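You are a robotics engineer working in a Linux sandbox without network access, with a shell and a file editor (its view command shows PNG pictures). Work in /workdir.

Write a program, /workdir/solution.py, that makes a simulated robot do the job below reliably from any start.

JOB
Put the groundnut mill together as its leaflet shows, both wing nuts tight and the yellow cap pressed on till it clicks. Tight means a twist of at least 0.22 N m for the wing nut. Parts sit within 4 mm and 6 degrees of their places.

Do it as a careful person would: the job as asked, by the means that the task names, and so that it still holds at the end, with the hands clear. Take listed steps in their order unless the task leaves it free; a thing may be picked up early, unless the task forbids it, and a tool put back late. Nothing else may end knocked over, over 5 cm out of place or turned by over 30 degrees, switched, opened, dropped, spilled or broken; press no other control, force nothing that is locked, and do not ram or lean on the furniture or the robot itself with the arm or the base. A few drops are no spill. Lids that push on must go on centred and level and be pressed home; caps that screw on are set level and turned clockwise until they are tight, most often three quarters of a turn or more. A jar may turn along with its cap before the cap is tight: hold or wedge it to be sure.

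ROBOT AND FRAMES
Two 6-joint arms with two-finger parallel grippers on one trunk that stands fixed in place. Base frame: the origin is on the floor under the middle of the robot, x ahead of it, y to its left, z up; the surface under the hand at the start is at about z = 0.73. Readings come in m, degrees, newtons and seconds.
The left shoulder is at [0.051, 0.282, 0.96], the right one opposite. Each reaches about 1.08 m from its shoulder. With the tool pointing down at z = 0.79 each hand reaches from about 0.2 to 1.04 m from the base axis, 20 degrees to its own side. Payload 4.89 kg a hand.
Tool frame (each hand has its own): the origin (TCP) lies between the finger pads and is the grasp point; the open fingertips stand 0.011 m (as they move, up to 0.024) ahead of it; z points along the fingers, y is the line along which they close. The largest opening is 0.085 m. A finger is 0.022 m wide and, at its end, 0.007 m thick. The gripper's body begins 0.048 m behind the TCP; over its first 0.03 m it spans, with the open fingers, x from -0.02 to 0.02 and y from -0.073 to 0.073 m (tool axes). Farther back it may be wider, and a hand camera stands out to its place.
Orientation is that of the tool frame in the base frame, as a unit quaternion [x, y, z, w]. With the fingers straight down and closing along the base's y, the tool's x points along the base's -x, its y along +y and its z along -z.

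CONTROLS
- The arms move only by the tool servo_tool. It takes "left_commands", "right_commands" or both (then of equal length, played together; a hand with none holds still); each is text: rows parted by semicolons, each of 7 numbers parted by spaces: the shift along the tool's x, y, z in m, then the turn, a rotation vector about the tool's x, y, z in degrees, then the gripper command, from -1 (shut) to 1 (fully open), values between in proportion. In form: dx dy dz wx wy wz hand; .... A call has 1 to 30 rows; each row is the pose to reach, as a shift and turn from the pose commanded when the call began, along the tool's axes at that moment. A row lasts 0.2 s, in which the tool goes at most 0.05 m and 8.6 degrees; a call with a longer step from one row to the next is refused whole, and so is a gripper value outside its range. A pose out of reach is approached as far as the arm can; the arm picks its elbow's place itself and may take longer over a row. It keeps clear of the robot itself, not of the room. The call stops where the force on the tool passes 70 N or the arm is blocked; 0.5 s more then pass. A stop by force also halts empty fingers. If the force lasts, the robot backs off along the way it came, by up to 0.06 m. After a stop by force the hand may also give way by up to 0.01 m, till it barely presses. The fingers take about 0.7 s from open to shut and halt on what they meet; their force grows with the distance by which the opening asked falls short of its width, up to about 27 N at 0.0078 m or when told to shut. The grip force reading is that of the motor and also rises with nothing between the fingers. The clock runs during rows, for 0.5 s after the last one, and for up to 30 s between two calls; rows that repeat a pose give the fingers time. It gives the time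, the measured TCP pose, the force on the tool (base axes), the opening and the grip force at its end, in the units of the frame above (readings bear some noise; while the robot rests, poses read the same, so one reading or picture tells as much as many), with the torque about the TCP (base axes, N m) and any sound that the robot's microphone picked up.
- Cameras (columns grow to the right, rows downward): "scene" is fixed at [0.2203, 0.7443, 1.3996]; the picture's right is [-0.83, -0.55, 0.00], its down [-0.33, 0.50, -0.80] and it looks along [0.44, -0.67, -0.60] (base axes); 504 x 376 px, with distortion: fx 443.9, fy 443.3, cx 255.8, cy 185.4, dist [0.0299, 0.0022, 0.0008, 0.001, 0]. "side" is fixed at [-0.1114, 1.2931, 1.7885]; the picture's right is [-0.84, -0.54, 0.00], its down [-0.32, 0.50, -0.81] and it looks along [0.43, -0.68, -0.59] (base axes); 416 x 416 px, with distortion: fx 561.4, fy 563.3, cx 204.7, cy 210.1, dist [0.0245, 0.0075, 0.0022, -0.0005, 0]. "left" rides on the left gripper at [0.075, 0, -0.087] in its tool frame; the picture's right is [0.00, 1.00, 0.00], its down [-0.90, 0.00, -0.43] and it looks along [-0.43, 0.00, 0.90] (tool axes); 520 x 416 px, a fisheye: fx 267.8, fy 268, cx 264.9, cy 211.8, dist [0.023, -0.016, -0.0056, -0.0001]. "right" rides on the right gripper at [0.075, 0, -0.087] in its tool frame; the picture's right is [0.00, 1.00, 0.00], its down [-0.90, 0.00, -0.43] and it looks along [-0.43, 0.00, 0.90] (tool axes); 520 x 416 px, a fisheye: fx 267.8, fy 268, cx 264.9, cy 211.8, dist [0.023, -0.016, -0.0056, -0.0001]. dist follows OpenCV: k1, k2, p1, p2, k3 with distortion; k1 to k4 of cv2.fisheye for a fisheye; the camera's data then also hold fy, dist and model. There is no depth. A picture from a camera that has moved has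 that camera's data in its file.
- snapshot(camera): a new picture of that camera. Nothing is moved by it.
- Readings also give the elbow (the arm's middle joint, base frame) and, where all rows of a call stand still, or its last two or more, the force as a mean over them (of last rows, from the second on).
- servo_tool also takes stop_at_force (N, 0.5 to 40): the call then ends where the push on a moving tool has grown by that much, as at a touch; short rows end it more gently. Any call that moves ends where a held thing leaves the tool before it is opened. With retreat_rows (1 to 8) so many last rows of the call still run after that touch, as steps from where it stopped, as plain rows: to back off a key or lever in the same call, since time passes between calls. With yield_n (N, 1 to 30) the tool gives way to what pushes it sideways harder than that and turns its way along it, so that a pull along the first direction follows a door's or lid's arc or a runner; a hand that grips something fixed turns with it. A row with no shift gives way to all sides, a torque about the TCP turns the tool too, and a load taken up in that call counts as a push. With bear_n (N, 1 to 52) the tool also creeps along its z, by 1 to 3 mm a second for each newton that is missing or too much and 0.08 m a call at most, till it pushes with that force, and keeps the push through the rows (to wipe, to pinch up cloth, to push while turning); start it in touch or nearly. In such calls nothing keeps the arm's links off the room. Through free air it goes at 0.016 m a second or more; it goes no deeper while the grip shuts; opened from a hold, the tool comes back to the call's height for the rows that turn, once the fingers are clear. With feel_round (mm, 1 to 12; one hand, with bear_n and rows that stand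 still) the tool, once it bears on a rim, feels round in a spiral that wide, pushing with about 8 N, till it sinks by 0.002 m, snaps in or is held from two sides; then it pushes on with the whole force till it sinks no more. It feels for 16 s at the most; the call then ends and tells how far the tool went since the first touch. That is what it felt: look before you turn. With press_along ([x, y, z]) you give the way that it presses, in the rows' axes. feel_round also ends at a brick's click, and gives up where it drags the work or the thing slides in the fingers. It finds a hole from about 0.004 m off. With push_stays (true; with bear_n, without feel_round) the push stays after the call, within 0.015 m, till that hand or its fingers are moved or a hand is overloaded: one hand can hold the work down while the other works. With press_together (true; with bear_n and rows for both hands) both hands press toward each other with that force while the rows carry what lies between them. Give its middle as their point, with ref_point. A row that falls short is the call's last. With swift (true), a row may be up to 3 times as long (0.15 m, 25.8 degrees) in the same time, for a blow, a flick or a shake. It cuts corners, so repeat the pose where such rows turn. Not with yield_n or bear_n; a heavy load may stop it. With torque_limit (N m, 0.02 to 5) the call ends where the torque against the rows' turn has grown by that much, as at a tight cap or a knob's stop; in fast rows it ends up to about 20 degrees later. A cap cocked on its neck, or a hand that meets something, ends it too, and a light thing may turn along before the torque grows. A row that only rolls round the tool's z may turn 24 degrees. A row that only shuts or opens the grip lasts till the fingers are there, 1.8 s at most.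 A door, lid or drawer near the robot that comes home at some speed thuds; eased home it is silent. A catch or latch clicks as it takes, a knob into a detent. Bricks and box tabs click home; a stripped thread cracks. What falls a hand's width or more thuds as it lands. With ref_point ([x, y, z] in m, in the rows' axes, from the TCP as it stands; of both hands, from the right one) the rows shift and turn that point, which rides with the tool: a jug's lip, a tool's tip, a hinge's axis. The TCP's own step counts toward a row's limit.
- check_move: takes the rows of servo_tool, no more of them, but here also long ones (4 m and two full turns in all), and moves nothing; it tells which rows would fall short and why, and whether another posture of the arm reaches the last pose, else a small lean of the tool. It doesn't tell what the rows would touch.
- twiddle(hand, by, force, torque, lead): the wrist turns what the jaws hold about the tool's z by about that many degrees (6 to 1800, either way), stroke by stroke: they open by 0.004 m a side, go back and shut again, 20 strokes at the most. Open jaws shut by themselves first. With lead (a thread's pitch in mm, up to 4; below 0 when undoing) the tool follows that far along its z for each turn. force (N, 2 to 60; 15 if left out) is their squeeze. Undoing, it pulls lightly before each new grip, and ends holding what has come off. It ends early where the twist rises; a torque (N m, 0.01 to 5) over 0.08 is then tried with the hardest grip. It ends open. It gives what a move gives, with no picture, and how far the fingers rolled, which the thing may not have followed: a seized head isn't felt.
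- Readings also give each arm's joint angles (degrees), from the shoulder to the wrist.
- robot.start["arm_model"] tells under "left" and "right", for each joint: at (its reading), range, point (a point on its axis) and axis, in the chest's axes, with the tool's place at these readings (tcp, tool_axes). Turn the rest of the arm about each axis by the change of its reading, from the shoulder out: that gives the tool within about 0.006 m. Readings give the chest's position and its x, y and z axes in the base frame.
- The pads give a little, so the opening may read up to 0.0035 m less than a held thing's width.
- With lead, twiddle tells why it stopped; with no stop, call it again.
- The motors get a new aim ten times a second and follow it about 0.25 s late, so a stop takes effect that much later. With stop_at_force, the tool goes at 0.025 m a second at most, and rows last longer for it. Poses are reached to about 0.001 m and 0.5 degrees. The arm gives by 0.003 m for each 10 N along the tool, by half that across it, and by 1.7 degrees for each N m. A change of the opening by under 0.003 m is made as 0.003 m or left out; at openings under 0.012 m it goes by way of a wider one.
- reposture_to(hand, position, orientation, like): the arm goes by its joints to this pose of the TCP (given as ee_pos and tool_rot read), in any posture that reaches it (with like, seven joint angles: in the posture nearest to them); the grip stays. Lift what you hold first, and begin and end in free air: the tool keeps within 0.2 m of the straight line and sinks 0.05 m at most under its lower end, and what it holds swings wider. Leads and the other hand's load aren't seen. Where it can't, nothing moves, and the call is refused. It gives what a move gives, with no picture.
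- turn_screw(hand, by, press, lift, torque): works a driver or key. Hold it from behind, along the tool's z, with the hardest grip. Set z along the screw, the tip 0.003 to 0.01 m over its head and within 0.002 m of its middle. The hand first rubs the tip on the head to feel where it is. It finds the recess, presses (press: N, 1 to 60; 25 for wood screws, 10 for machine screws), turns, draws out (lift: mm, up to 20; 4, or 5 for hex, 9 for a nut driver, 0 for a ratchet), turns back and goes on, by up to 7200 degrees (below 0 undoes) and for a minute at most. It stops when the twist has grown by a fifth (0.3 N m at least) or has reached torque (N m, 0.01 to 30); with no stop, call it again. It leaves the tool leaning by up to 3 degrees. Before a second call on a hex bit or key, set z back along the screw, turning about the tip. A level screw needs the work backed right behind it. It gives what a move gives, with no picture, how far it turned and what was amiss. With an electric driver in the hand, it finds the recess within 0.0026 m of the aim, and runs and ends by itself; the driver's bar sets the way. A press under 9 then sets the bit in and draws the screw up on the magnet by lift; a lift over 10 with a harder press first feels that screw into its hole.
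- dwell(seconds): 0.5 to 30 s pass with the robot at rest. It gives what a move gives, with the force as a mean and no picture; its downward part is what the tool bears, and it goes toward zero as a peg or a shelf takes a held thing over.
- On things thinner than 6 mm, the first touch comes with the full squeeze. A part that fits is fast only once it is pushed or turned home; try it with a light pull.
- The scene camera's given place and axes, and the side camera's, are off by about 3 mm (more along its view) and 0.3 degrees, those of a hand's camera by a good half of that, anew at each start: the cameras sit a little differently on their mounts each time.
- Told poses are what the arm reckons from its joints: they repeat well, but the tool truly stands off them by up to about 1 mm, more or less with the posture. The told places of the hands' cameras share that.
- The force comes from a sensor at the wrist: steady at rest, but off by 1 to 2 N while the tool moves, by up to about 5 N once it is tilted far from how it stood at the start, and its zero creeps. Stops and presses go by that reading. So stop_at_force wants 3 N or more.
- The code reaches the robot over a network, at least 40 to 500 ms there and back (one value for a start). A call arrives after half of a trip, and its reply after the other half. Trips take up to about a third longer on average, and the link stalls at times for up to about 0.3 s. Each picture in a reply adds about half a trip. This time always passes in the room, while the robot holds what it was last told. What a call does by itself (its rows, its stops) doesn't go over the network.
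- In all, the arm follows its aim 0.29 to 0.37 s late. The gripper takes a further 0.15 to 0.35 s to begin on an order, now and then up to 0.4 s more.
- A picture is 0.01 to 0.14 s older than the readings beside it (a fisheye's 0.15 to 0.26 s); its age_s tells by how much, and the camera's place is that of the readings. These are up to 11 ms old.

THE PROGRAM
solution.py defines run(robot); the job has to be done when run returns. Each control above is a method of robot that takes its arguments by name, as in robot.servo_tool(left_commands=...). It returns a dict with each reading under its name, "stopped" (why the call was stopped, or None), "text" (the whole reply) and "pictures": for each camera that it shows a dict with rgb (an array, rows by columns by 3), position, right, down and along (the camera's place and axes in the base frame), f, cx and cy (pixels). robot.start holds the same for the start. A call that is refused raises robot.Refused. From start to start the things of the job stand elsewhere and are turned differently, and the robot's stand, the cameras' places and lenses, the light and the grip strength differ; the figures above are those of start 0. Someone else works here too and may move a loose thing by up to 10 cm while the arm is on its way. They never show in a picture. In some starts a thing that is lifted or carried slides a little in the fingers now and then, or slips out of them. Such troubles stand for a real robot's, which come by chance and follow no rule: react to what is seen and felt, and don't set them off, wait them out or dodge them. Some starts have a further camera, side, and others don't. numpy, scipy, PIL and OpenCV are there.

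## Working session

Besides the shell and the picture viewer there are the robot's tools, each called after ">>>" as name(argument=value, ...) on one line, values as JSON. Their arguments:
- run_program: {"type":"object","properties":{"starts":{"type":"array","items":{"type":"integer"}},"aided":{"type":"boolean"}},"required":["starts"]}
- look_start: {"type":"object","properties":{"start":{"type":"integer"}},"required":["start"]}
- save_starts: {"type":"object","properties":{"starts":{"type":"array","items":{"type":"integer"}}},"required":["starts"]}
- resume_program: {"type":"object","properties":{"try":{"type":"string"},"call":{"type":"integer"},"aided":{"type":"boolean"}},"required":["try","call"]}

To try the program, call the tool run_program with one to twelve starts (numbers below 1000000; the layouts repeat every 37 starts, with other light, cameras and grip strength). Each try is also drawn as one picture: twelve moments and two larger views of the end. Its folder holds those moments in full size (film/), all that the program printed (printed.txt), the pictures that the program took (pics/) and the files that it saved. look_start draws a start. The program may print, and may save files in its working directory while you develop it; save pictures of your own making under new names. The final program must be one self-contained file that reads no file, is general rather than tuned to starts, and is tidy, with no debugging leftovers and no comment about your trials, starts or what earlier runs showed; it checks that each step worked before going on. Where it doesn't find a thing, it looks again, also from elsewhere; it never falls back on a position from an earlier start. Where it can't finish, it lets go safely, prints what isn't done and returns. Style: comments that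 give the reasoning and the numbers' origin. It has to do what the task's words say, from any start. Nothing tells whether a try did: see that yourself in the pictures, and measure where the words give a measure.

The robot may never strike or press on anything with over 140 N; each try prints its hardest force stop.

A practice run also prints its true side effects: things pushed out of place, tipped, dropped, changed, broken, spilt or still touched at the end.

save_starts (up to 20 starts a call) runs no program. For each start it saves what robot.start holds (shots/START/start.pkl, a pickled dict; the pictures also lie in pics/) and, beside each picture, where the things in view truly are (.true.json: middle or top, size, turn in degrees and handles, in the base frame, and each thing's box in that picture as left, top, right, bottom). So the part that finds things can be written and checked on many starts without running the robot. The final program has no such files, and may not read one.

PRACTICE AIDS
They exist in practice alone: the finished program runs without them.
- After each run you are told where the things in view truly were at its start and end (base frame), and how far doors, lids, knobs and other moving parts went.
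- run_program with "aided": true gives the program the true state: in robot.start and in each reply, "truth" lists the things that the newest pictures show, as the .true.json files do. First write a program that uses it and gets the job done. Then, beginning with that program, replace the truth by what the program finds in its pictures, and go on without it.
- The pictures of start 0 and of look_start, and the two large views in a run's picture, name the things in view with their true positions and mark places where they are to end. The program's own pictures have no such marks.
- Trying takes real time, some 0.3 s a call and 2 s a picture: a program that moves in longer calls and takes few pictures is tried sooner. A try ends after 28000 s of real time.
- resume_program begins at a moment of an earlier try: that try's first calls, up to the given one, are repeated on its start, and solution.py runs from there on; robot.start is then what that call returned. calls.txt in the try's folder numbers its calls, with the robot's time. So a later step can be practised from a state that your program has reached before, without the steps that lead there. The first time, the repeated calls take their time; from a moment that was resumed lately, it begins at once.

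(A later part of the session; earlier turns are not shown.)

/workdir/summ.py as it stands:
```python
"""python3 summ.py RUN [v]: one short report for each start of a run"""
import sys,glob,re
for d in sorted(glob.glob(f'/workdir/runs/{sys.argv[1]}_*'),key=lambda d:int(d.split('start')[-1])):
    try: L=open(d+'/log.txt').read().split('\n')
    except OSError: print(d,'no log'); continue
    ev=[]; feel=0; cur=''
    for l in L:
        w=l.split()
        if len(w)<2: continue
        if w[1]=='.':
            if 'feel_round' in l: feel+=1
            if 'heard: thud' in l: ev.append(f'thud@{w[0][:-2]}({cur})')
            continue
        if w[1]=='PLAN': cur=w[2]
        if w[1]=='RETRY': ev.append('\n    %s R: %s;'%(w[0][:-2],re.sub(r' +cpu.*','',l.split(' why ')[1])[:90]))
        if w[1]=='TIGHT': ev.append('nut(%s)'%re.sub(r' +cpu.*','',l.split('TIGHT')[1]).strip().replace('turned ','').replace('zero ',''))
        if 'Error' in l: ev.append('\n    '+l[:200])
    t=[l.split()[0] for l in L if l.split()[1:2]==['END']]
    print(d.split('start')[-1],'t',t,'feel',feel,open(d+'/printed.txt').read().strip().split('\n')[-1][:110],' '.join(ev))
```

```bash
cd /workdir; diff -rq src src_061; grep -l "leant on" runs/062*/log.txt; python3 summ.py 062 | cut -c1-250; grep -h -E "PRESSED" runs/062*/log.txt | cut -c1-110; cat build.py; cat p_drop.py
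```

```text
468 t ['1575.1'] feel 1 The mill is together. nut(2165.9823 -0.3597) nut(2167.222 -0.3902)
469 t ['1459.3'] feel 1 The mill is together. nut(2163.7413 -0.3601) nut(2170.054 -0.3604)
471 t ['1619.9'] feel 4 The mill is together. nut(2163.6982 -0.4296) nut(2160.6064 -0.4206)
472 t ['1552.1'] feel 3 The mill is together. nut(2159.0634 -0.3797) nut(2160.5486 -0.4702)
474 t ['1920.7'] feel 16 The mill is together. 
    143 R: the bush is not where it was; nut(2170.7632 -0.39) nut(2169.1764 -0.39) 
    1629 R: the crank slipped out of the fingers;
475 t ['1307.1'] feel 4 The mill is together. nut(2166.0426 -0.4011) nut(2159.4584 -0.3408)
476 t ['1472.7'] feel 2 The mill is together. 
    489 R: the spacer slipped out of the fingers; nut(2162.7129 -0.3704) nut(2166.2081 -0.4202)
478 t ['1562.2'] feel 4 The mill is together. nut(2170.705 -0.3793) nut(2165.6367 -0.3706)
1555.5 PRESSED  clicked True top 0.2314  cpu 63
1440.6 PRESSED  clicked True top 0.2321  cpu 64
1599.5 PRESSED  clicked True top 0.2315  cpu 61
1532.0 PRESSED  clicked True top 0.2318  cpu 62
1902.9 PRESSED  clicked True top 0.2315  cpu 90
1289.6 PRESSED  clicked True top 0.2314  cpu 60
1454.0 PRESSED  clicked True top 0.2317  cpu 74
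1542.7 PRESSED  clicked True top 0.232  cpu 64
"""python3 build.py [final] [resume RUN CALL] [patch FILE]: joins src/ into solution.py"""
import glob,sys,pickle,base64,zlib
A=sys.argv
final='final' in A
text=''.join(open(f).read() for f in sorted(glob.glob('/workdir/src/*.py')) if not (final and 'y_debug' in f))
if final: text=''.join(l for l in text.splitlines(True) if not l.rstrip().endswith('#dbg'))
if 'resume' in A:
    k=A.index('resume'); state=pickle.load(open(f'/workdir/runs/{A[k+1]}/states.pkl','rb'))[int(A[k+2])]
    import cv2
    first=A[A.index('first')+1] if 'first' in A else A[k+1]
    f=[r for r in pickle.load(open(f'/workdir/runs/{first}/records.pkl','rb')) if r['tag']=='found'][0]
    ds=[pickle.load(open(f'/workdir/runs/{first}/v%03d.pkl'%n,'rb')) for n in [r for r in pickle.load(open(f'/workdir/runs/{first}/records.pkl','rb')) if r['tag']=='survey'][0]['views'][::2]]
    for d in ds: d['pic']['rgb']=cv2.imencode('.jpg',cv2.imdecode(d['pic']['rgb'],1),[cv2.IMWRITE_JPEG_QUALITY,90])[1]; d['truth']=None
    state['first']=ds,f['mill']+f['loose']
    text+='\nimport base64, zlib\nRESUME = pickle.loads(zlib.decompress(base64.b64decode(%r)))\n'%base64.b64encode(zlib.compress(pickle.dumps(state)))
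if 'stop' in A: text+='\nSTOP_AT = %s\n'%A[A.index('stop')+1]
if 'patch' in A: text+='\n'+open(A[A.index('patch')+1]).read()
compile(text,'solution.py','exec'); open('/workdir/solution.py','w').write(text); print(len(text.splitlines()),'lines')
INJ = dict(load=None, left=None, seats=set(), rng=None, p=0.3, kinds=None)
real_follow = Arm.follow


def follow_drop(arm, poses, pace, **options):
    job = DBG.get('job')
    if INJ['rng'] is None:
        INJ['rng'] = np.random.default_rng(int(abs(arm.pose[0, 3] * 1e4 + arm.pose[2, 3] * 1e8)) + SEED)
    if arm.load is not None and arm.load is not INJ['load']:
        INJ['load'], INJ['left'] = arm.load, None
        if job.done not in INJ['seats'] and arm.load.kind is job.seat.kind:
            INJ['seats'].add(job.done)
            if INJ['rng'].random() < CHANCE.get(arm.load.kind.name, 0.0):
                INJ['left'] = INJ['rng'].uniform(0.04, 0.15)
    if arm.load is not None and INJ['left'] is not None and not options:
        rows = [row for a, b in itertools.pairwise([arm.pose, *poses]) for row in arm.line(a, b, pace)][:24]
        way = np.cumsum([length((b - a)[:3, 3]) for a, b in itertools.pairwise([arm.pose, *rows])])
        if way[-1] > INJ['left']:
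            k = int(np.argmax(way > INJ['left']))
            rows = (rows + rows[-1:] * 3)[:k + 1]
            rows = rows + rows[-1:] * 3
            wide = min(OPEN, arm.opening + 0.02)
            steps = [inverse(arm.pose) @ r for r in rows]
            text = '; '.join(' '.join('%.5f' % v for v in (*T[:3, 3], *Rotation.from_matrix(T[:3, :3]).as_rotvec(degrees=True), -1 if i < k else 2 * wide / OPEN - 1)) for i, T in enumerate(steps))
            reply = arm.robot.servo_tool(**{arm.name + '_commands': text})
            arm.read(reply); note_call(arm, steps, {}, reply)
            log('INJECT', arm.load.kind.name, 'foot %.3f' % arm.foot)
            kind, arm.load, arm.asked, INJ['left'] = arm.load.kind, None, wide, None
            raise Retry(f'the {kind.name} slipped out of the fingers')
        INJ['left'] -= way[-1]
    return real_follow(arm, poses, pace, **options)


Arm.follow = follow_drop
SEED = 0
CHANCE = {'spindle': .8, 'worm': .1, 'hopper': .5, 'wing nut': .2, 'crank': .6, 'cap': .8}
```

```bash
cd /workdir; grep -n -E "PLAN|LOWERED|NUDGE|RETRY|SEATED|feel_round" runs/062_start474/log.txt | cut -c1-200 | awk 'NR>8' | grep -v -E "^[0-9]+: *[0-9.]+ +\. .*XXXX" | head -120
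```

```text
150: 300.0 SEATED bush [0.733  0.232  0.7681] sup 0.53 moved [0.4 0.2 1.4] rot [0. 0. 0.] ERR [0.  1.  1.1] tilt 0/0.0 colour 0.8099 through 0.1386 [56, 57] cpu 44
152: 300.0 PLAN pan [0.8057 0.4729 0.7469] left cost 0.0/0.0 tilt 0->0 roll 61->64 rise 0.000 goal [0.7326 0.2318 0.744 ]  cpu 44
167: 332.8 LOWERED  foot 0.0142 through 0.017  cpu 45
175: 345.7 SEATED pan [0.7326 0.2322 0.7624] sup 0.63 moved [-0.1  0.4  1.5] rot [0. 0. 0.] ERR [-0.4  1.2  1.4] tilt 0/0.0 colour 0.6787 through 0.2173 [60, 61] cpu 45
177: 345.7 PLAN spindle [0.7479 0.0139 0.8424] left cost 0.0/0.0 tilt 0->0 roll -1->4 rise 0.000 goal [0.7334 0.2323 0.751 ]  cpu 45
191: 376.1 LOWERED  foot 0.0208 through 0.024  cpu 46
199: 388.6 SEATED spindle [0.7329 0.2323 0.8512] sup 0.46 moved [-0.6 -0.1 -0.2] rot [  0.    0.  -26.5] ERR [-0.1  1.3 -0.8] yaw 4.4 tilt 0/0.0 colour 0.5843 through 0.0923 [64, 65] cpu 46
201: 388.6 PLAN burr [0.5206 0.4531 0.7372] left cost 2.0/5.5 tilt 30->30 roll 6->3 rise 0.046 goal [0.7335 0.2324 0.791 ]  cpu 47
205: 397.7 PLAN burr [0.5202 0.4513 0.7372] left cost 2.0/5.5 tilt 30->30 roll 10->3 rise 0.046 goal [0.7335 0.2324 0.791 ]  cpu 47
219: 424.2 LOWERED  foot 0.1921 through 0.1104  cpu 48
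220: 441.6    . 199 l 3 [0.7377 0.2321 0.9482] roll 2.4 tilt 30.7 w 0.0573 F [0.7, -0.2, 3.8] tw -0.02 ['bear_n', 'press_along', 'feel_round'] ['the left tool went since the first touch: [0.0004, 0.0,
225: 447.1 LOWERED  foot 0.1917 through 0.1104  cpu 48
226: 464.6    . 204 l 3 [0.7376 0.2326 0.948 ] roll 13.6 tilt 30.5 w 0.0573 F [0.2, 1.5, 3.7] tw -0.01 ['bear_n', 'press_along', 'feel_round'] ['the left tool went since the first touch: [0.0, -0.0007
231: 476.1 LOWERED  foot 0.1117 through 0.1104  cpu 48
233: 477.8 LOWERED  foot 0.1095 through 0.174  cpu 48
241: 491.1 SEATED burr [0.7331 0.2308 0.8001] sup 0.27 moved [-0.4 -0.1  1.6] rot [0.  0.  0.2] ERR [-0.9  0.8  2.1] yaw 1.8 tilt 0/0.0 colour 0.9219 through 0.0414 [69, 70] cpu 48
242: 491.1 SEATED burr [0.7331 0.2308 0.8008] sup 0.26 moved [-0.3 -0.2  2.3] rot [1.5 0.7 0.8] ERR [-0.9  0.8  2.8] yaw 2.5 tilt 0/1.7 colour 0.9193 through 0.0414 [69, 70] cpu 49
244: 491.1 PLAN worm [0.7191 0.5243 0.7492] left cost 0.0/0.6 tilt 0->0 roll 15->-13 rise 0.054 goal [0.7334 0.231  0.806 ]  cpu 49
248: 500.9 PLAN worm [0.7187 0.5248 0.7492] left cost 0.0/0.6 tilt 0->0 roll 20->47 rise 0.054 goal [0.7334 0.231  0.806 ]  cpu 50
263: 534.0 LOWERED  foot 0.13 through 0.1327  cpu 50
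271: 546.2 SEATED worm [0.7338 0.2316 0.8292] sup 0.54 moved [0.3 0.7 3. ] rot [ 0.   0.  -0.9] ERR [-0.2  1.6  3.2] yaw -1.0 tilt 0/0.0 colour 0.812 through 0.0757 [74, 75] cpu 51
273: 546.2 PLAN spacer [0.6963 0.3638 0.7619] left cost 0.0/0.6 tilt 0->0 roll 53->55 rise 0.058 goal [0.7329 0.1631 0.744 ]  cpu 51
288: 584.3 LOWERED  foot 0.0963 through 0.0751  cpu 52
290: 587.4 LOWERED  foot 0.0729 through 0.0751  cpu 52
298: 598.9 SEATED spacer [0.7324 0.165  0.7759] sup 0.35 moved [-0.4  1.7  0. ] rot [0. 0. 0.] ERR [-0.6  2.  -0.1] tilt 0/0.0 colour 0.3936 through 0.2609 [78, 79] cpu 52
299: 598.9 SEATED spacer [0.7322 0.1643 0.7842] sup 0.35 moved [-0.6  1.   8.3] rot [-0.3  1.9 -0. ] ERR [-0.8  1.3  8.2] tilt 0/1.9 colour 0.4289 through 0.2463 [78, 79] cpu 53
301: 598.9 PLAN spacer [0.8694 0.0195 0.7619] left cost 0.6/1.2 tilt 0->0 roll 33->28 rise 0.058 goal [0.7341 0.2993 0.744 ]  cpu 53
316: 637.5 LOWERED  foot 0.072 through 0.0751  cpu 54
324: 650.3 SEATED spacer [0.7356 0.2986 0.778 ] sup 0.41 moved [ 1.1 -0.6  2.1] rot [0. 0. 0.] ERR [0.6 0.6 2. ] tilt 0/0.0 colour 0.5287 through 0.1592 [82, 83] cpu 54
325: 650.3 SEATED spacer [0.7358 0.2984 0.783 ] sup 0.42 moved [ 1.4 -0.7  7.1] rot [-0.  -0.8 -0. ] ERR [0.8 0.4 7. ] tilt 0/0.8 colour 0.5334 through 0.17 [82, 83] cpu 55
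327: 650.3 PLAN plate [0.5909 0.2134 0.7356] left cost 2.0/5.5 tilt 30->30 roll 93->83 rise 0.047 goal [0.7337 0.2311 0.808 ]  cpu 55
346: 688.1 LOWERED  foot 0.1797 through 0.128  cpu 56
348: 693.4 LOWERED  foot 0.1248 through 0.128  cpu 56
356: 705.0 SEATED plate [0.7336 0.2313 0.8157] sup 0.50 moved [0.2 0.1 1.9] rot [0.  0.  0.1] ERR [-0.4  1.3  1.7] yaw 0.4 tilt 0/0.0 colour 0.7799 through 0.0844 [88, 89] cpu 56
358: 705.0 PLAN hopper [0.6313 0.477  0.7599] left cost 3.0/6.0 tilt 45->45 roll 79->75 rise 0.000 goal [0.7334 0.2312 0.811 ]  cpu 57
374: 748.4 LOWERED  foot 0.1147 through 0.084  cpu 58
375: 765.8    . 321 l 3 [0.7822 0.2401 0.9099] roll 78.5 tilt 45.2 w 0.0047 F [0.6, 2.8, 4.5] tw -0.04 ['bear_n', 'press_along', 'feel_round'] ['the left tool went since the first touch: [0.0051, -0.0
377: 767.2 LOWERED  foot 0.1089 through 0.084  cpu 58
378: 784.4    . 323 l 3 [0.7834 0.2473 0.9064] roll 79.8 tilt 46.2 w 0.0055 F [1.8, 1.2, 5.3] tw -0.10 ['bear_n', 'press_along', 'feel_round'] ['the left tool went since the first touch: [0.0015, 0.00
380: 785.7 LOWERED  foot 0.1056 through 0.084  cpu 58
381: 802.7    . 325 l 3 [0.7816 0.2483 0.9043] roll 83.5 tilt 46.9 w 0.0065 F [10.4, 3.5, 11.3] tw 0.02 ['bear_n', 'press_along', 'feel_round'] ['the left tool went since the first touch: [-0.0017, 0.
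386: 807.8 LOWERED  foot 0.1064 through 0.084  cpu 58
387: 820.3    . 330 l 3 [0.7854 0.2545 0.9041] roll 86.2 tilt 47.4 w 0.0060 F [-1.0, 1.8, 2.8] tw -0.07 ['bear_n', 'press_along', 'feel_round'] ['the left tool went since the first touch: [0.0027, 0.0
389: 821.6 LOWERED  foot 0.1028 through 0.084  cpu 58
390: 827.4    . 332 l 3 [0.7899 0.2579 0.8971] roll 88.1 tilt 48.8 w 0.0067 F [-0.1, 2.2, 2.8] tw -0.05 ['bear_n', 'press_along', 'feel_round'] ['the left tool went since the first touch: [0.0038, 0.0
392: 828.7 LOWERED  foot 0.0957 through 0.084  cpu 58
393: 845.9    . 334 l 3 [0.7874 0.2642 0.8964] roll 93.9 tilt 49.0 w 0.0065 F [2.9, 1.6, 6.3] tw -0.05 ['bear_n', 'press_along', 'feel_round'] ['the left tool went since the first touch: [-0.0026, 0.0
395: 847.1 LOWERED  foot 0.0956 through 0.084  cpu 58
396: 847.1 NUDGE  why [-0.4     0.1333 -0.3   ] [-0.16    0.0533 -0.15  ]  cpu 58
404: 872.5 LOWERED  foot 0.1172 through 0.084  cpu 58
405: 889.9    . 343 l 3 [0.7792 0.2455 0.9149] roll 76.5 tilt 45.1 w 0.0035 F [3.1, 2.4, 7.1] tw -0.01 ['bear_n', 'press_along', 'feel_round'] ['the left tool went since the first touch: [0.0023, 0.00
407: 891.3 LOWERED  foot 0.1107 through 0.084  cpu 58
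408: 908.5    . 345 l 3 [0.7758 0.2438 0.915 ] roll 78.5 tilt 45.3 w 0.0040 F [6.4, 1.8, 10.1] tw 0.03 ['bear_n', 'press_along', 'feel_round'] ['the left tool went since the first touch: [-0.0036, -0.
413: 913.4 LOWERED  foot 0.1129 through 0.084  cpu 58
414: 930.8    . 350 l 3 [0.7717 0.2433 0.9148] roll 82.8 tilt 45.2 w 0.0040 F [4.7, 0.8, 6.7] tw 0.05 ['bear_n', 'press_along', 'feel_round'] ['the left tool went since the first touch: [-0.0029, 0.00
416: 932.1 LOWERED  foot 0.111 through 0.084  cpu 58
417: 932.1 NUDGE  why [ 0.6667 -0.2     0.6   ] [ 0.1067 -0.0267  0.15  ]  cpu 58
426: 959.8 LOWERED  foot 0.0793 through 0.084  cpu 58
434: 972.9 SEATED hopper [0.7338 0.2314 0.8419] sup 0.76 moved [0.4 0.1 1. ] rot [0. 0. 0.] ERR [-0.2  1.4  0.9] tilt 0/0.0 colour 0.8523 through 0.1971 [94, 95] cpu 58
436: 972.9 PLAN spacer [ 0.8184 -0.0077  0.7619] left cost 0.0/0.0 tilt 0->0 roll -99->-95 rise 0.000 goal [0.7326 0.1633 0.82  ]  cpu 59
451:1008.4 LOWERED  foot 0.0897 through 0.093  cpu 60
459:1019.9 SEATED spacer [0.7325 0.1641 0.8531] sup 0.53 moved [-0.4  1.2  1.2] rot [0. 0. 0.] ERR [-0.5  1.1  0.1] tilt 0/0.0 colour 0.6246 through 0.146 [98, 99] cpu 60
461:1019.9 PLAN spacer [0.8371 0.3202 0.7619] left cost 0.0/0.0 tilt 0->0 roll 72->74 rise 0.000 goal [0.7339 0.2989 0.82  ]  cpu 61
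476:1053.8 LOWERED  foot 0.099 through 0.093  cpu 61
478:1055.9 LOWERED  foot 0.0903 through 0.093  cpu 61
486:1068.2 SEATED spacer [0.734  0.2991 0.8521] sup 0.61 moved [0.  0.1 0.2] rot [ 0.  0. -0.] ERR [ 0.   1.1 -0.9] tilt 0/0.0 colour 0.7387 through 0.1118 [102, 103] cpu 61
488:1068.2 PLAN bridge [0.4971 0.2394 0.7356] left cost 0.0/0.0 tilt 0->0 roll 85->94 rise 0.000 goal [0.7334 0.231  0.885 ]  cpu 62
508:1106.9 LOWERED  foot 0.1799 through 0.158  cpu 62
510:1110.2 LOWERED  foot 0.1546 through 0.158  cpu 62
518:1121.8 SEATED bridge [0.7329 0.231  0.8915] sup 0.59 moved [-0.6 -0.1  0.6] rot [ 0.   0.  -0.2] ERR [-0.1  1.   0.5] yaw 0.3 tilt 0/0.0 colour 0.6477 through 0.0901 [108, 109] cpu 63
520:1121.8 PLAN wing nut [0.4888 0.043  0.7387] left cost 0.0/0.0 tilt 0->0 roll 55->55 rise 0.000 goal [0.733  0.1631 0.9045]  cpu 63
534:1152.3 LOWERED  foot 0.1831 through 0.1775  cpu 64
535:1163.2    . 446 l 3 [0.7327 0.1631 0.929 ] roll 55.6 tilt 0.8 w 0.0165 F [-1.3, 1.0, 1.3] tw -0.03 ['bear_n', 'press_along', 'feel_round'] ['the left tool went since the first touch: [-0.0007, -0.
536:1163.2 LOWERED  foot 0.1714 through 0.1775  cpu 64
544:1175.6 SEATED wing nut [0.7325 0.1633 0.913 ] sup 0.46 moved [-0.3  0.4 -0.2] rot [0.  0.  1.6] ERR [-0.5  1.3 -0. ] yaw 1.9 tilt 0/0.0 colour 0.5436 through 0.1999 [112, 113] cpu 64
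638:1363.4 SEATED wing nut [0.7322 0.1634 0.9062] sup 0.45 moved [-0.6  0.3 -7. ] rot [  0.    0.  109.9] ERR [-0.8  1.4  0.2] yaw 0.5 tilt 0/0.0 colour 0.4582 through 0.1722 [114, 115] cpu 66
640:1363.4 PLAN wing nut [0.5688 0.3337 0.7387] left cost 0.0/0.0 tilt 0->0 roll -13->-16 rise 0.000 goal [0.7337 0.2991 0.9045]  cpu 66
644:1372.9 PLAN wing nut [0.5692 0.3335 0.7387] left cost 0.0/0.0 tilt 0->0 roll -9->-16 rise 0.000 goal [0.7337 0.2991 0.9045]  cpu 66
657:1395.9 LOWERED  foot 0.1742 through 0.1775  cpu 67
665:1409.1 SEATED wing nut [0.7331 0.2987 0.915 ] sup 0.45 moved [-0.5 -0.1  1.9] rot [ 0.   0.  -1.3] ERR [-0.9  0.7  2. ] yaw -1.9 tilt 0/0.0 colour 0.456 through 0.272 [119, 120] cpu 67
764:1605.3 SEATED wing nut [0.7343 0.2991 0.9061] sup 0.50 moved [ 0.4 -0.  -7. ] rot [ 0.   0.  38.9] ERR [0.3 1.1 0.1] yaw -1.6 tilt 0/0.0 colour 0.3857 through 0.2226 [121, 122] cpu 69
766:1605.3 PLAN crank [0.7849 0.1125 0.759 ] left cost 2.0/4.3 tilt 30->30 roll 112->-19 rise 0.000 goal [0.7329 0.2318 0.924 ]  cpu 69
776:1629.5 RETRY  why the crank slipped out of the fingers  cpu 70
829:1713.3 PLAN crank [0.784  0.1123 0.759 ] left cost 3.0/5.3 tilt 30->30 roll 113->-19 rise 0.000 goal [0.7326 0.2315 0.924 ]  cpu 86
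837:1746.9 PLAN crank [0.784  0.1123 0.759 ] left cost 2.5/4.8 tilt 30->30 roll 113->-19 rise 0.000 goal [0.7328 0.2314 0.924 ]  cpu 87
852:1777.3 LOWERED  foot 0.2134 through 0.197  cpu 87
853:1794.7    . 717 l 3 [0.7272 0.2348 0.9747] roll -20.8 tilt 29.8 w 0.0255 F [-3.5, -2.6, 7.3] tw -0.00 ['bear_n', 'press_along', 'feel_round'] ['the left tool went since the first touch: [-0.0011, 
855:1795.9 LOWERED  foot 0.2096 through 0.197  cpu 87
856:1813.4    . 719 l 3 [0.7298 0.2296 0.9747] roll -18.6 tilt 30.2 w 0.0260 F [1.4, 2.4, 6.3] tw 0.11 ['bear_n', 'press_along', 'feel_round'] ['the left tool went since the first touch: [0.0027, -0.0
861:1818.9 LOWERED  foot 0.2104 through 0.197  cpu 87
862:1826.2    . 724 l 3 [0.7299 0.2302 0.9579] roll -1.4 tilt 29.4 w 0.0260 F [-0.5, 1.0, 1.3] tw 0.06 ['bear_n', 'press_along', 'feel_round'] ['the left tool went since the first touch: [0.0002, 0.00
864:1827.7 LOWERED  foot 0.1927 through 0.197  cpu 87
875:1848.0 SEATED crank [0.7322 0.1875 0.9546] sup 0.34 moved [-0.2 -0.   1.6] rot [0.  0.  0.2] ERR [0.2 2.5 2.6] yaw 0.7 tilt 3/0.0 colour 0.8991 through 0.0807 [152, 153] cpu 88
876:1848.0 SEATED crank [0.7313 0.1866 0.9528] sup 0.36 moved [-1.1 -0.9 -0.2] rot [ 3.8 -1.6 -0.6] ERR [-0.7  1.6  0.8] yaw -0.0 tilt 3/4.1 colour 0.904 through 0.0758 [152, 153] cpu 88
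878:1848.0 PLAN cap [0.5745 0.028  0.7386] left cost 0.0/0.0 tilt 0->0 roll 100->93 rise 0.000 goal [0.7335 0.2293 0.946 ]  cpu 89
892:1880.9 LOWERED  foot 0.214 through 0.219  cpu 90
900:1892.6 SEATED cap [0.733  0.2293 0.9538] sup 0.68 moved [ 0.2  0.7 -0.8] rot [0. 0. 0.]  colour 0.917 through 0.0998 [156, 157] cpu 90
```

```bash
cd /workdir; sed -n 358,434p runs/062_start474/log.txt | cut -c1-260; cat src/b_parts.py
```

```text
 705.0 PLAN hopper [0.6313 0.477  0.7599] left cost 3.0/6.0 tilt 45->45 roll 79->75 rise 0.000 goal [0.7334 0.2312 0.811 ]  cpu 57
 712.8    . 306 l 23 [0.6806 0.4402 0.9966] roll 40.0 tilt 34.1 w 0.0180 F [0.2, 0.5, -1.1] tw 0.07 [] 
 715.6    . 307 l 10 [0.6634 0.5063 0.9979] roll 78.7 tilt 45.0 w 0.0180 F [0.1, 1.8, -0.1] tw 0.09 [] 
 718.3    . 308 l 9 [0.664  0.5063 0.8366] roll 78.8 tilt 45.0 w 0.0180 F [0.4, 1.8, -0.3] tw 0.05 [] 
 718.3 REFIT hopper [0.6302 0.4769 0.7599] sup 0.69 moved [-1.1 -0.1  0. ] rot [0. 0. 0.] ERR [-0.8  0.9 -0.1] tilt 0/0.0 [90] cpu 57
 720.5    . 310 l 6 [0.663  0.5068 0.8366] roll 78.7 tilt 45.0 w 0.0180 F [-0.4, 1.4, -0.5] tw 0.05 [] 
 723.1    . 311 l 9 [0.6629 0.5059 0.8014] roll 78.7 tilt 45.0 w 0.0180 F [0.0, 2.2, -0.4] tw 0.05 ['stop_at_force'] 
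 725.2    . 312 l 4 [0.6629 0.5058 0.8013] roll 78.8 tilt 45.0 w 0.0040 F [0.1, 2.0, -0.4] tw 0.08 [] 
 727.0    . 313 l 4 [0.6626 0.5061 0.8134] roll 78.7 tilt 45.0 w 0.0040 F [0.3, 1.7, -1.1] tw 0.08 [] 
 733.7    . 314 l 29 [0.7764 0.2393 1.035 ] roll 75.4 tilt 45.0 w 0.0035 F [-0.2, 1.7, -1.4] tw 0.07 [] 
 735.1    . 315 l 3 [0.7765 0.239  1.0315] roll 74.8 tilt 45.0 w 0.0035 F [0.7, 1.5, -1.6] tw 0.06 [] 
 735.1 LOAD hopper [0.733  0.2303 0.9898] sup 0.65 moved [0.2 0.4 0.8] rot [-0.5  0.  -0.5] ERR [-0.   1.3 -0.2] tilt 4/1.0 why 0.70 [91] cpu 58
 737.4    . 317 l 6 [0.7769 0.24   1.033 ] roll 75.2 tilt 45.0 w 0.0035 F [0.1, 1.5, -1.3] tw 0.08 [] 
 744.2    . 318 l 30 [0.7762 0.2399 0.9438] roll 75.2 tilt 45.0 w 0.0035 F [-0.3, 1.1, -1.4] tw 0.07 ['stop_at_force'] 
 746.9    . 319 l 9 [0.7758 0.2402 0.922 ] roll 75.4 tilt 44.8 w 0.0035 F [1.0, 1.1, -1.2] tw 0.07 ['stop_at_force'] 
 748.4    . 320 l 11 [0.7766 0.24   0.9169] roll 75.4 tilt 44.8 w 0.0035 F [0.0, 1.2, -1.3] tw 0.07 ['stop_at_force'] ['F']
 748.4 LOWERED  foot 0.1147 through 0.084  cpu 58
 765.8    . 321 l 3 [0.7822 0.2401 0.9099] roll 78.5 tilt 45.2 w 0.0047 F [0.6, 2.8, 4.5] tw -0.04 ['bear_n', 'press_along', 'feel_round'] ['the left tool went since the first touch: [0.0051, -0.0004, -0.0067]']
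 767.2    . 322 l 13 [0.7823 0.2403 0.9104] roll 78.5 tilt 45.3 w 0.0047 F [-0.4, 1.9, 3.1] tw -0.06 ['stop_at_force'] ['F']
 767.2 LOWERED  foot 0.1089 through 0.084  cpu 58
 784.4    . 323 l 3 [0.7834 0.2473 0.9064] roll 79.8 tilt 46.2 w 0.0055 F [1.8, 1.2, 5.3] tw -0.10 ['bear_n', 'press_along', 'feel_round'] ['the left tool went since the first touch: [0.0015, 0.0072, -0.0041]']
 785.7    . 324 l 12 [0.7834 0.2474 0.9069] roll 79.7 tilt 46.2 w 0.0055 F [0.3, 1.7, 3.2] tw -0.06 ['stop_at_force'] ['F']
 785.7 LOWERED  foot 0.1056 through 0.084  cpu 58
 802.7    . 325 l 3 [0.7816 0.2483 0.9043] roll 83.5 tilt 46.9 w 0.0065 F [10.4, 3.5, 11.3] tw 0.02 ['bear_n', 'press_along', 'feel_round'] ['the left tool went since the first touch: [-0.0017, 0.001, -0.003]']
 804.1    . 326 l 11 [0.7834 0.2499 0.9051] roll 83.3 tilt 47.1 w 0.0060 F [3.1, 2.8, 5.0] tw -0.01 ['stop_at_force'] ['F']
 805.1    . 327 l 1 [0.7828 0.2494 0.907 ] roll 83.2 tilt 46.9 w 0.0055 F [-0.3, 2.7, 2.7] tw -0.04 [] 
 806.6    . 328 l 3 [0.7828 0.2494 0.9071] roll 83.3 tilt 47.1 w 0.0055 F [-0.5, 2.9, 2.7] tw -0.05 [] 
 807.8    . 329 l 12 [0.7832 0.2499 0.9078] roll 83.2 tilt 47.2 w 0.0053 F [-0.4, 1.3, 2.8] tw -0.05 ['stop_at_force'] ['F']
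 807.8 LOWERED  foot 0.1064 through 0.084  cpu 58
 820.3    . 330 l 3 [0.7854 0.2545 0.9041] roll 86.2 tilt 47.4 w 0.0060 F [-1.0, 1.8, 2.8] tw -0.07 ['bear_n', 'press_along', 'feel_round'] ['the left tool went since the first touch: [0.0027, 0.0048, -0.0041]', 'stopped in row 3 (left hand): it sank and bears
 821.6    . 331 l 11 [0.7859 0.255  0.904 ] roll 86.3 tilt 47.6 w 0.0060 F [-0.7, 1.8, 2.1] tw -0.06 ['stop_at_force'] ['F']
 821.6 LOWERED  foot 0.1028 through 0.084  cpu 58
 827.4    . 332 l 3 [0.7899 0.2579 0.8971] roll 88.1 tilt 48.8 w 0.0067 F [-0.1, 2.2, 2.8] tw -0.05 ['bear_n', 'press_along', 'feel_round'] ['the left tool went since the first touch: [0.0038, 0.0031, -0.0063]', 'stopped in row 3 (left hand): it sank and bears
 828.7    . 333 l 9 [0.7904 0.2584 0.8968] roll 88.3 tilt 48.9 w 0.0067 F [-0.4, 1.2, 2.7] tw -0.06 ['stop_at_force'] ['F']
 828.7 LOWERED  foot 0.0957 through 0.084  cpu 58
 845.9    . 334 l 3 [0.7874 0.2642 0.8964] roll 93.9 tilt 49.0 w 0.0065 F [2.9, 1.6, 6.3] tw -0.05 ['bear_n', 'press_along', 'feel_round'] ['the left tool went since the first touch: [-0.0026, 0.0062, -0.0004]']
 847.1    . 335 l 8 [0.7875 0.2643 0.8969] roll 93.7 tilt 49.2 w 0.0060 F [-0.5, 1.7, 2.1] tw -0.05 ['stop_at_force'] ['F']
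 847.1 LOWERED  foot 0.0956 through 0.084  cpu 58
 847.1 NUDGE  why [-0.4     0.1333 -0.3   ] [-0.16    0.0533 -0.15  ]  cpu 58
 854.0    . 336 l 30 [0.7874 0.2575 0.9754] roll 95.4 tilt 44.8 w 0.0032 F [-0.6, 1.2, -1.3] tw 0.08 ['stop_at_force'] 
 859.0    . 337 l 21 [0.7888 0.2592 1.0329] roll 94.9 tilt 44.8 w 0.0032 F [0.2, 1.9, -1.9] tw 0.09 ['stop_at_force'] 
 859.0 LOAD hopper [0.7498 0.2386 0.9888] sup 0.57 moved [-0.7  0.5  1.5] rot [-0.1  0.3 -0.1] ERR [0.8 2.6 0.8] tilt 4/0.2 why 0.60 [92] cpu 58
 861.6    . 339 l 8 [0.7768 0.2398 1.0346] roll 75.3 tilt 44.8 w 0.0032 F [1.2, 1.8, -1.4] tw 0.08 [] 
 868.5    . 340 l 30 [0.7767 0.2406 0.9451] roll 75.6 tilt 44.4 w 0.0032 F [-0.1, 1.3, -1.3] tw 0.08 ['stop_at_force'] 
 871.1    . 341 l 9 [0.7765 0.2403 0.924 ] roll 74.7 tilt 44.8 w 0.0032 F [1.1, 1.8, -1.1] tw 0.06 ['stop_at_force'] 
 872.5    . 342 l 11 [0.7768 0.2403 0.921 ] roll 74.7 tilt 44.8 w 0.0032 F [-0.2, 1.0, -0.6] tw 0.06 ['stop_at_force'] ['F']
 872.5 LOWERED  foot 0.1172 through 0.084  cpu 58
 889.9    . 343 l 3 [0.7792 0.2455 0.9149] roll 76.5 tilt 45.1 w 0.0035 F [3.1, 2.4, 7.1] tw -0.01 ['bear_n', 'press_along', 'feel_round'] ['the left tool went since the first touch: [0.0023, 0.0045, -0.0048]']
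 891.3    . 344 l 14 [0.7795 0.2457 0.9148] roll 76.7 tilt 45.0 w 0.0035 F [2.2, 1.5, 4.5] tw 0.02 ['stop_at_force'] ['F']
 891.3 LOWERED  foot 0.1107 through 0.084  cpu 58
 908.5    . 345 l 3 [0.7758 0.2438 0.915 ] roll 78.5 tilt 45.3 w 0.0040 F [6.4, 1.8, 10.1] tw 0.03 ['bear_n', 'press_along', 'feel_round'] ['the left tool went since the first touch: [-0.0036, -0.0018, -0.0001]']
 909.7    . 346 l 14 [0.7755 0.2437 0.9157] roll 78.6 tilt 45.0 w 0.0035 F [1.2, 2.6, 1.7] tw 0.03 ['stop_at_force'] ['F']
 910.8    . 347 l 1 [0.7736 0.2428 0.917 ] roll 78.6 tilt 45.1 w 0.0035 F [0.6, 1.1, -0.5] tw 0.07 [] 
 912.2    . 348 l 3 [0.7736 0.243  0.917 ] roll 78.7 tilt 45.0 w 0.0035 F [0.4, 1.7, -0.9] tw 0.05 [] 
 913.4    . 349 l 15 [0.7739 0.243  0.9168] roll 78.6 tilt 45.0 w 0.0035 F [1.1, 1.0, 0.4] tw 0.07 ['stop_at_force'] ['F']
 913.4 LOWERED  foot 0.1129 through 0.084  cpu 58
 930.8    . 350 l 3 [0.7717 0.2433 0.9148] roll 82.8 tilt 45.2 w 0.0040 F [4.7, 0.8, 6.7] tw 0.05 ['bear_n', 'press_along', 'feel_round'] ['the left tool went since the first touch: [-0.0029, 0.0003, -0.0015]']
 932.1    . 351 l 14 [0.7715 0.2442 0.9152] roll 82.7 tilt 45.3 w 0.0040 F [2.2, 1.5, 1.5] tw 0.08 ['stop_at_force'] ['F']
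 932.1 LOWERED  foot 0.111 through 0.084  cpu 58
 932.1 NUDGE  why [ 0.6667 -0.2     0.6   ] [ 0.1067 -0.0267  0.15  ]  cpu 58
 938.9    . 352 l 30 [0.7719 0.2419 0.9951] roll 83.7 tilt 44.1 w 0.0040 F [0.4, 1.7, -1.5] tw 0.08 ['stop_at_force'] 
 942.8    . 353 l 15 [0.7719 0.2435 1.0349] roll 83.8 tilt 44.9 w 0.0040 F [0.8, 1.7, -1.3] tw 0.09 ['stop_at_force'] 
 942.8 LOAD hopper [0.7293 0.2296 0.9934] sup 0.45 moved [ 1.3  0.6 -2. ] rot [-2.1 -0.  -2.1] ERR [-0.7  0.6 -0.6] tilt 2/3.3 why 0.67 [93] cpu 58
 945.0    . 355 l 6 [0.775  0.2401 1.0343] roll 74.6 tilt 44.8 w 0.0040 F [-0.2, 1.8, -0.8] tw 0.07 [] 
 951.8    . 356 l 30 [0.7755 0.2406 0.9448] roll 75.4 tilt 44.8 w 0.0040 F [0.5, 1.1, -0.6] tw 0.09 ['stop_at_force'] 
 954.4    . 357 l 9 [0.7744 0.24   0.9238] roll 74.7 tilt 44.7 w 0.0040 F [0.5, 1.3, -1.3] tw 0.06 ['stop_at_force'] 
 957.5    . 358 l 11 [0.775  0.2394 0.8982] roll 75.6 tilt 44.4 w 0.0040 F [0.1, 1.6, -0.6] tw 0.07 ['stop_at_force'] 
 959.8    . 359 l 8 [0.776  0.2394 0.8831] roll 75.2 tilt 45.2 w 0.0040 F [0.3, 1.2, 0.2] tw 0.08 ['stop_at_force'] ['F']
 959.8 LOWERED  foot 0.0793 through 0.084  cpu 58
 962.2    . 360 l 4 [0.7759 0.2394 0.8831] roll 75.2 tilt 45.2 w 0.0180 F [-0.1, 1.7, -0.7] tw 0.06 [] 
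 963.6    . 361 l 3 [0.7757 0.2394 0.908 ] roll 75.2 tilt 45.2 w 0.0180 F [0.3, 1.7, -1.7] tw 0.07 [] 
 965.9    . 362 l 7 [0.7757 0.2395 0.9969] roll 75.2 tilt 45.2 w 0.0180 F [-0.1, 1.8, -0.9] tw 0.07 [] 
 969.7    . 363 l 10 [0.7331 0.2313 0.9966] roll 84.8 tilt 0.1 w 0.0850 F [-0.3, 0.1, 0.7] tw -0.01 [] 
 972.9    . 365 l 11 [0.7331 0.2313 0.9965] roll -95.1 tilt 0.1 w 0.0850 F [0.1, -0.1, -0.1] tw 0.00 [] 
 972.9 MILL base [0.7334 0.2313 0.8232] sup 0.49 moved [0.  0.1 0. ] rot [0. 0. 0.] ERR [-0.6  1.3  0.2] yaw 0.4 tilt 0/0.0 [94, 95] cpu 58
 972.9 REFIT spindle [0.7329 0.2318 0.8514] sup 0.33 moved [-0.6  0.9  0. ] rot [ 0.   0.  -0.3] ERR [-0.1  1.8 -0.6] yaw -17.5 tilt 0/0.0 [94, 95] cpu 58
 972.9 SEATED hopper [0.7338 0.2314 0.8419] sup 0.76 moved [0.4 0.1 1. ] rot [0. 0. 0.] ERR [-0.2  1.4  0.9] tilt 0/0.0 colour 0.8523 through 0.1971 [94, 95] cpu 58


# ------------------------------------------------------------------------------------------ parts
# Sizes were measured on the parts, with the hand cameras and the fingers' opening.

POSTS = (-0.068, 0.068)
ON_SIDE, UPSIDE_DOWN = (Y, 90), (Y, 180)


def bar(hub, bore, arm):
    """The plate and the bridge: a ring with two arms that end in eyes for the posts."""
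    z = (0.0003, 0.0114)
    return [Round(hub, z, bore), Box((bore + 0.002, 0.060), (-arm, arm), z), Box((-0.060, -bore - 0.002), (-arm, arm), z),
            *[Round(0.0128, z, 0.0044, x) for x in POSTS]]


BASE = Kind('base', 'red', 180, [Box((-0.0873, 0.0873), (-0.0573, 0.0573), (0, 0.0122)), Round(0.0203, (0.0122, 0.043), 0.011),
                                 *[Round(0.0035, (0.0122, 0.1864), x=x) for x in POSTS]],
            coloured=Box((-0.0875, 0.0875), (-0.0575, 0.0575), (0.006, 0.014)))
PAN = Kind('pan', 'steel', 0, [Round((0.0494, 0.050), (0, 0.0337), 0.0466), Round(0.048, (0, 0.003), 0.021),
                               Round(0.0235, (0, 0.0262), 0.0209)], [UPSIDE_DOWN], Round(0.050, (0.028, 0.035)))
BUSH = Kind('bush', 'yellow', 0, [Round(0.010, (0, 0.0343), 0.0063), Round((0.0153, 0.0159), (0.026, 0.0354), 0.0076)],
            [(Y, 77), UPSIDE_DOWN])
SPINDLE = Kind('spindle', 'steel', 60, [Round(0.0058, (0, 0.034)), Round(0.0128, (0.0345, 0.040)),
                                        Round(0.0066, (0.040, 0.173), hexagon=True), Round(0.0046, (0.173, 0.191), hexagon=True),
                                        Round(0.0029, (0.191, 0.2008))],
               [(Y, a) for a in (93, 83, 73, 103, 113)], Round(0.013, (0.038, 0.043)))
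BURR = Kind('burr', 'dark', 60, [Round(0.029, (0.0003, 0.0147), 0.0067, hex_bore=True)])
WORM = Kind('worm', 'steel', 60, [Round((0.0115, 0.0105), (0.001, 0.0395), 0.0067, hex_bore=True)], [ON_SIDE])
SPACER = Kind('spacer', 'dark', 0, [Round(0.0087, (0, 0.0638), 0.0044)], [ON_SIDE, (Y, 70)])
PLATE = Kind('plate', 'red', 180, bar(0.0357, 0.018, 0.0098))
HOPPER = Kind('hopper', 'steel', 0, [Round(0.0152, (0, 0.009), 0.014), Round((0.0152, 0.044), (0.009, 0.047), (0.014, 0.0412)),
                                     Round(0.0441, (0.047, 0.0598), 0.0412)], [(Y, 59), UPSIDE_DOWN], Round(0.0445, (0.050, 0.061)))
BRIDGE = Kind('bridge', 'blue', 180, bar(0.0158, 0.0083, 0.0089))
NUT = Kind('wing nut', 'yellow', 180, [Round(0.0085, (0, 0.0098), 0.004), Box((-0.0194, -0.010), (-0.0019, 0.0019), (0.007, 0.0173)),
                                       Box((0.010, 0.0194), (-0.0019, 0.0019), (0.007, 0.0173))], [(X, 125), UPSIDE_DOWN])
CRANK = Kind('crank', 'dark', 360, [Round(0.013, (0, 0.0164), 0.0046, hex_bore=True), Box((0.010, 0.096), (-0.0076, 0.0076), (0, 0.0063)),
                                    Round(0.011, (0.0063, 0.058), x=0.0855)], [(X, 92), (X, -92)],
             Shape(Round(0.013, (0, 0.016)), Box((0, 0.075), (-0.007, 0.007), (0, 0.006))))
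CAP = Kind('cap', 'yellow', 0, [Round(0.0109, (0, 0.012), 0.003), Round(0.0109, (0.012, 0.0172))], [ON_SIDE, UPSIDE_DOWN])
# The board in which the spindle stands, with a peg for a spacer at each corner.
HOLDER = Kind('holder', None, 90, [Box((-0.061, 0.061), (-0.061, 0.061), (0, 0.012)), Round(0.0157, (0.012, 0.040), 0.0065),
                                   *[Box(x, y, (0.012, 0.028)) for x, y in itertools.product([(-0.047, -0.041), (0.041, 0.047)], repeat=2)]])
```

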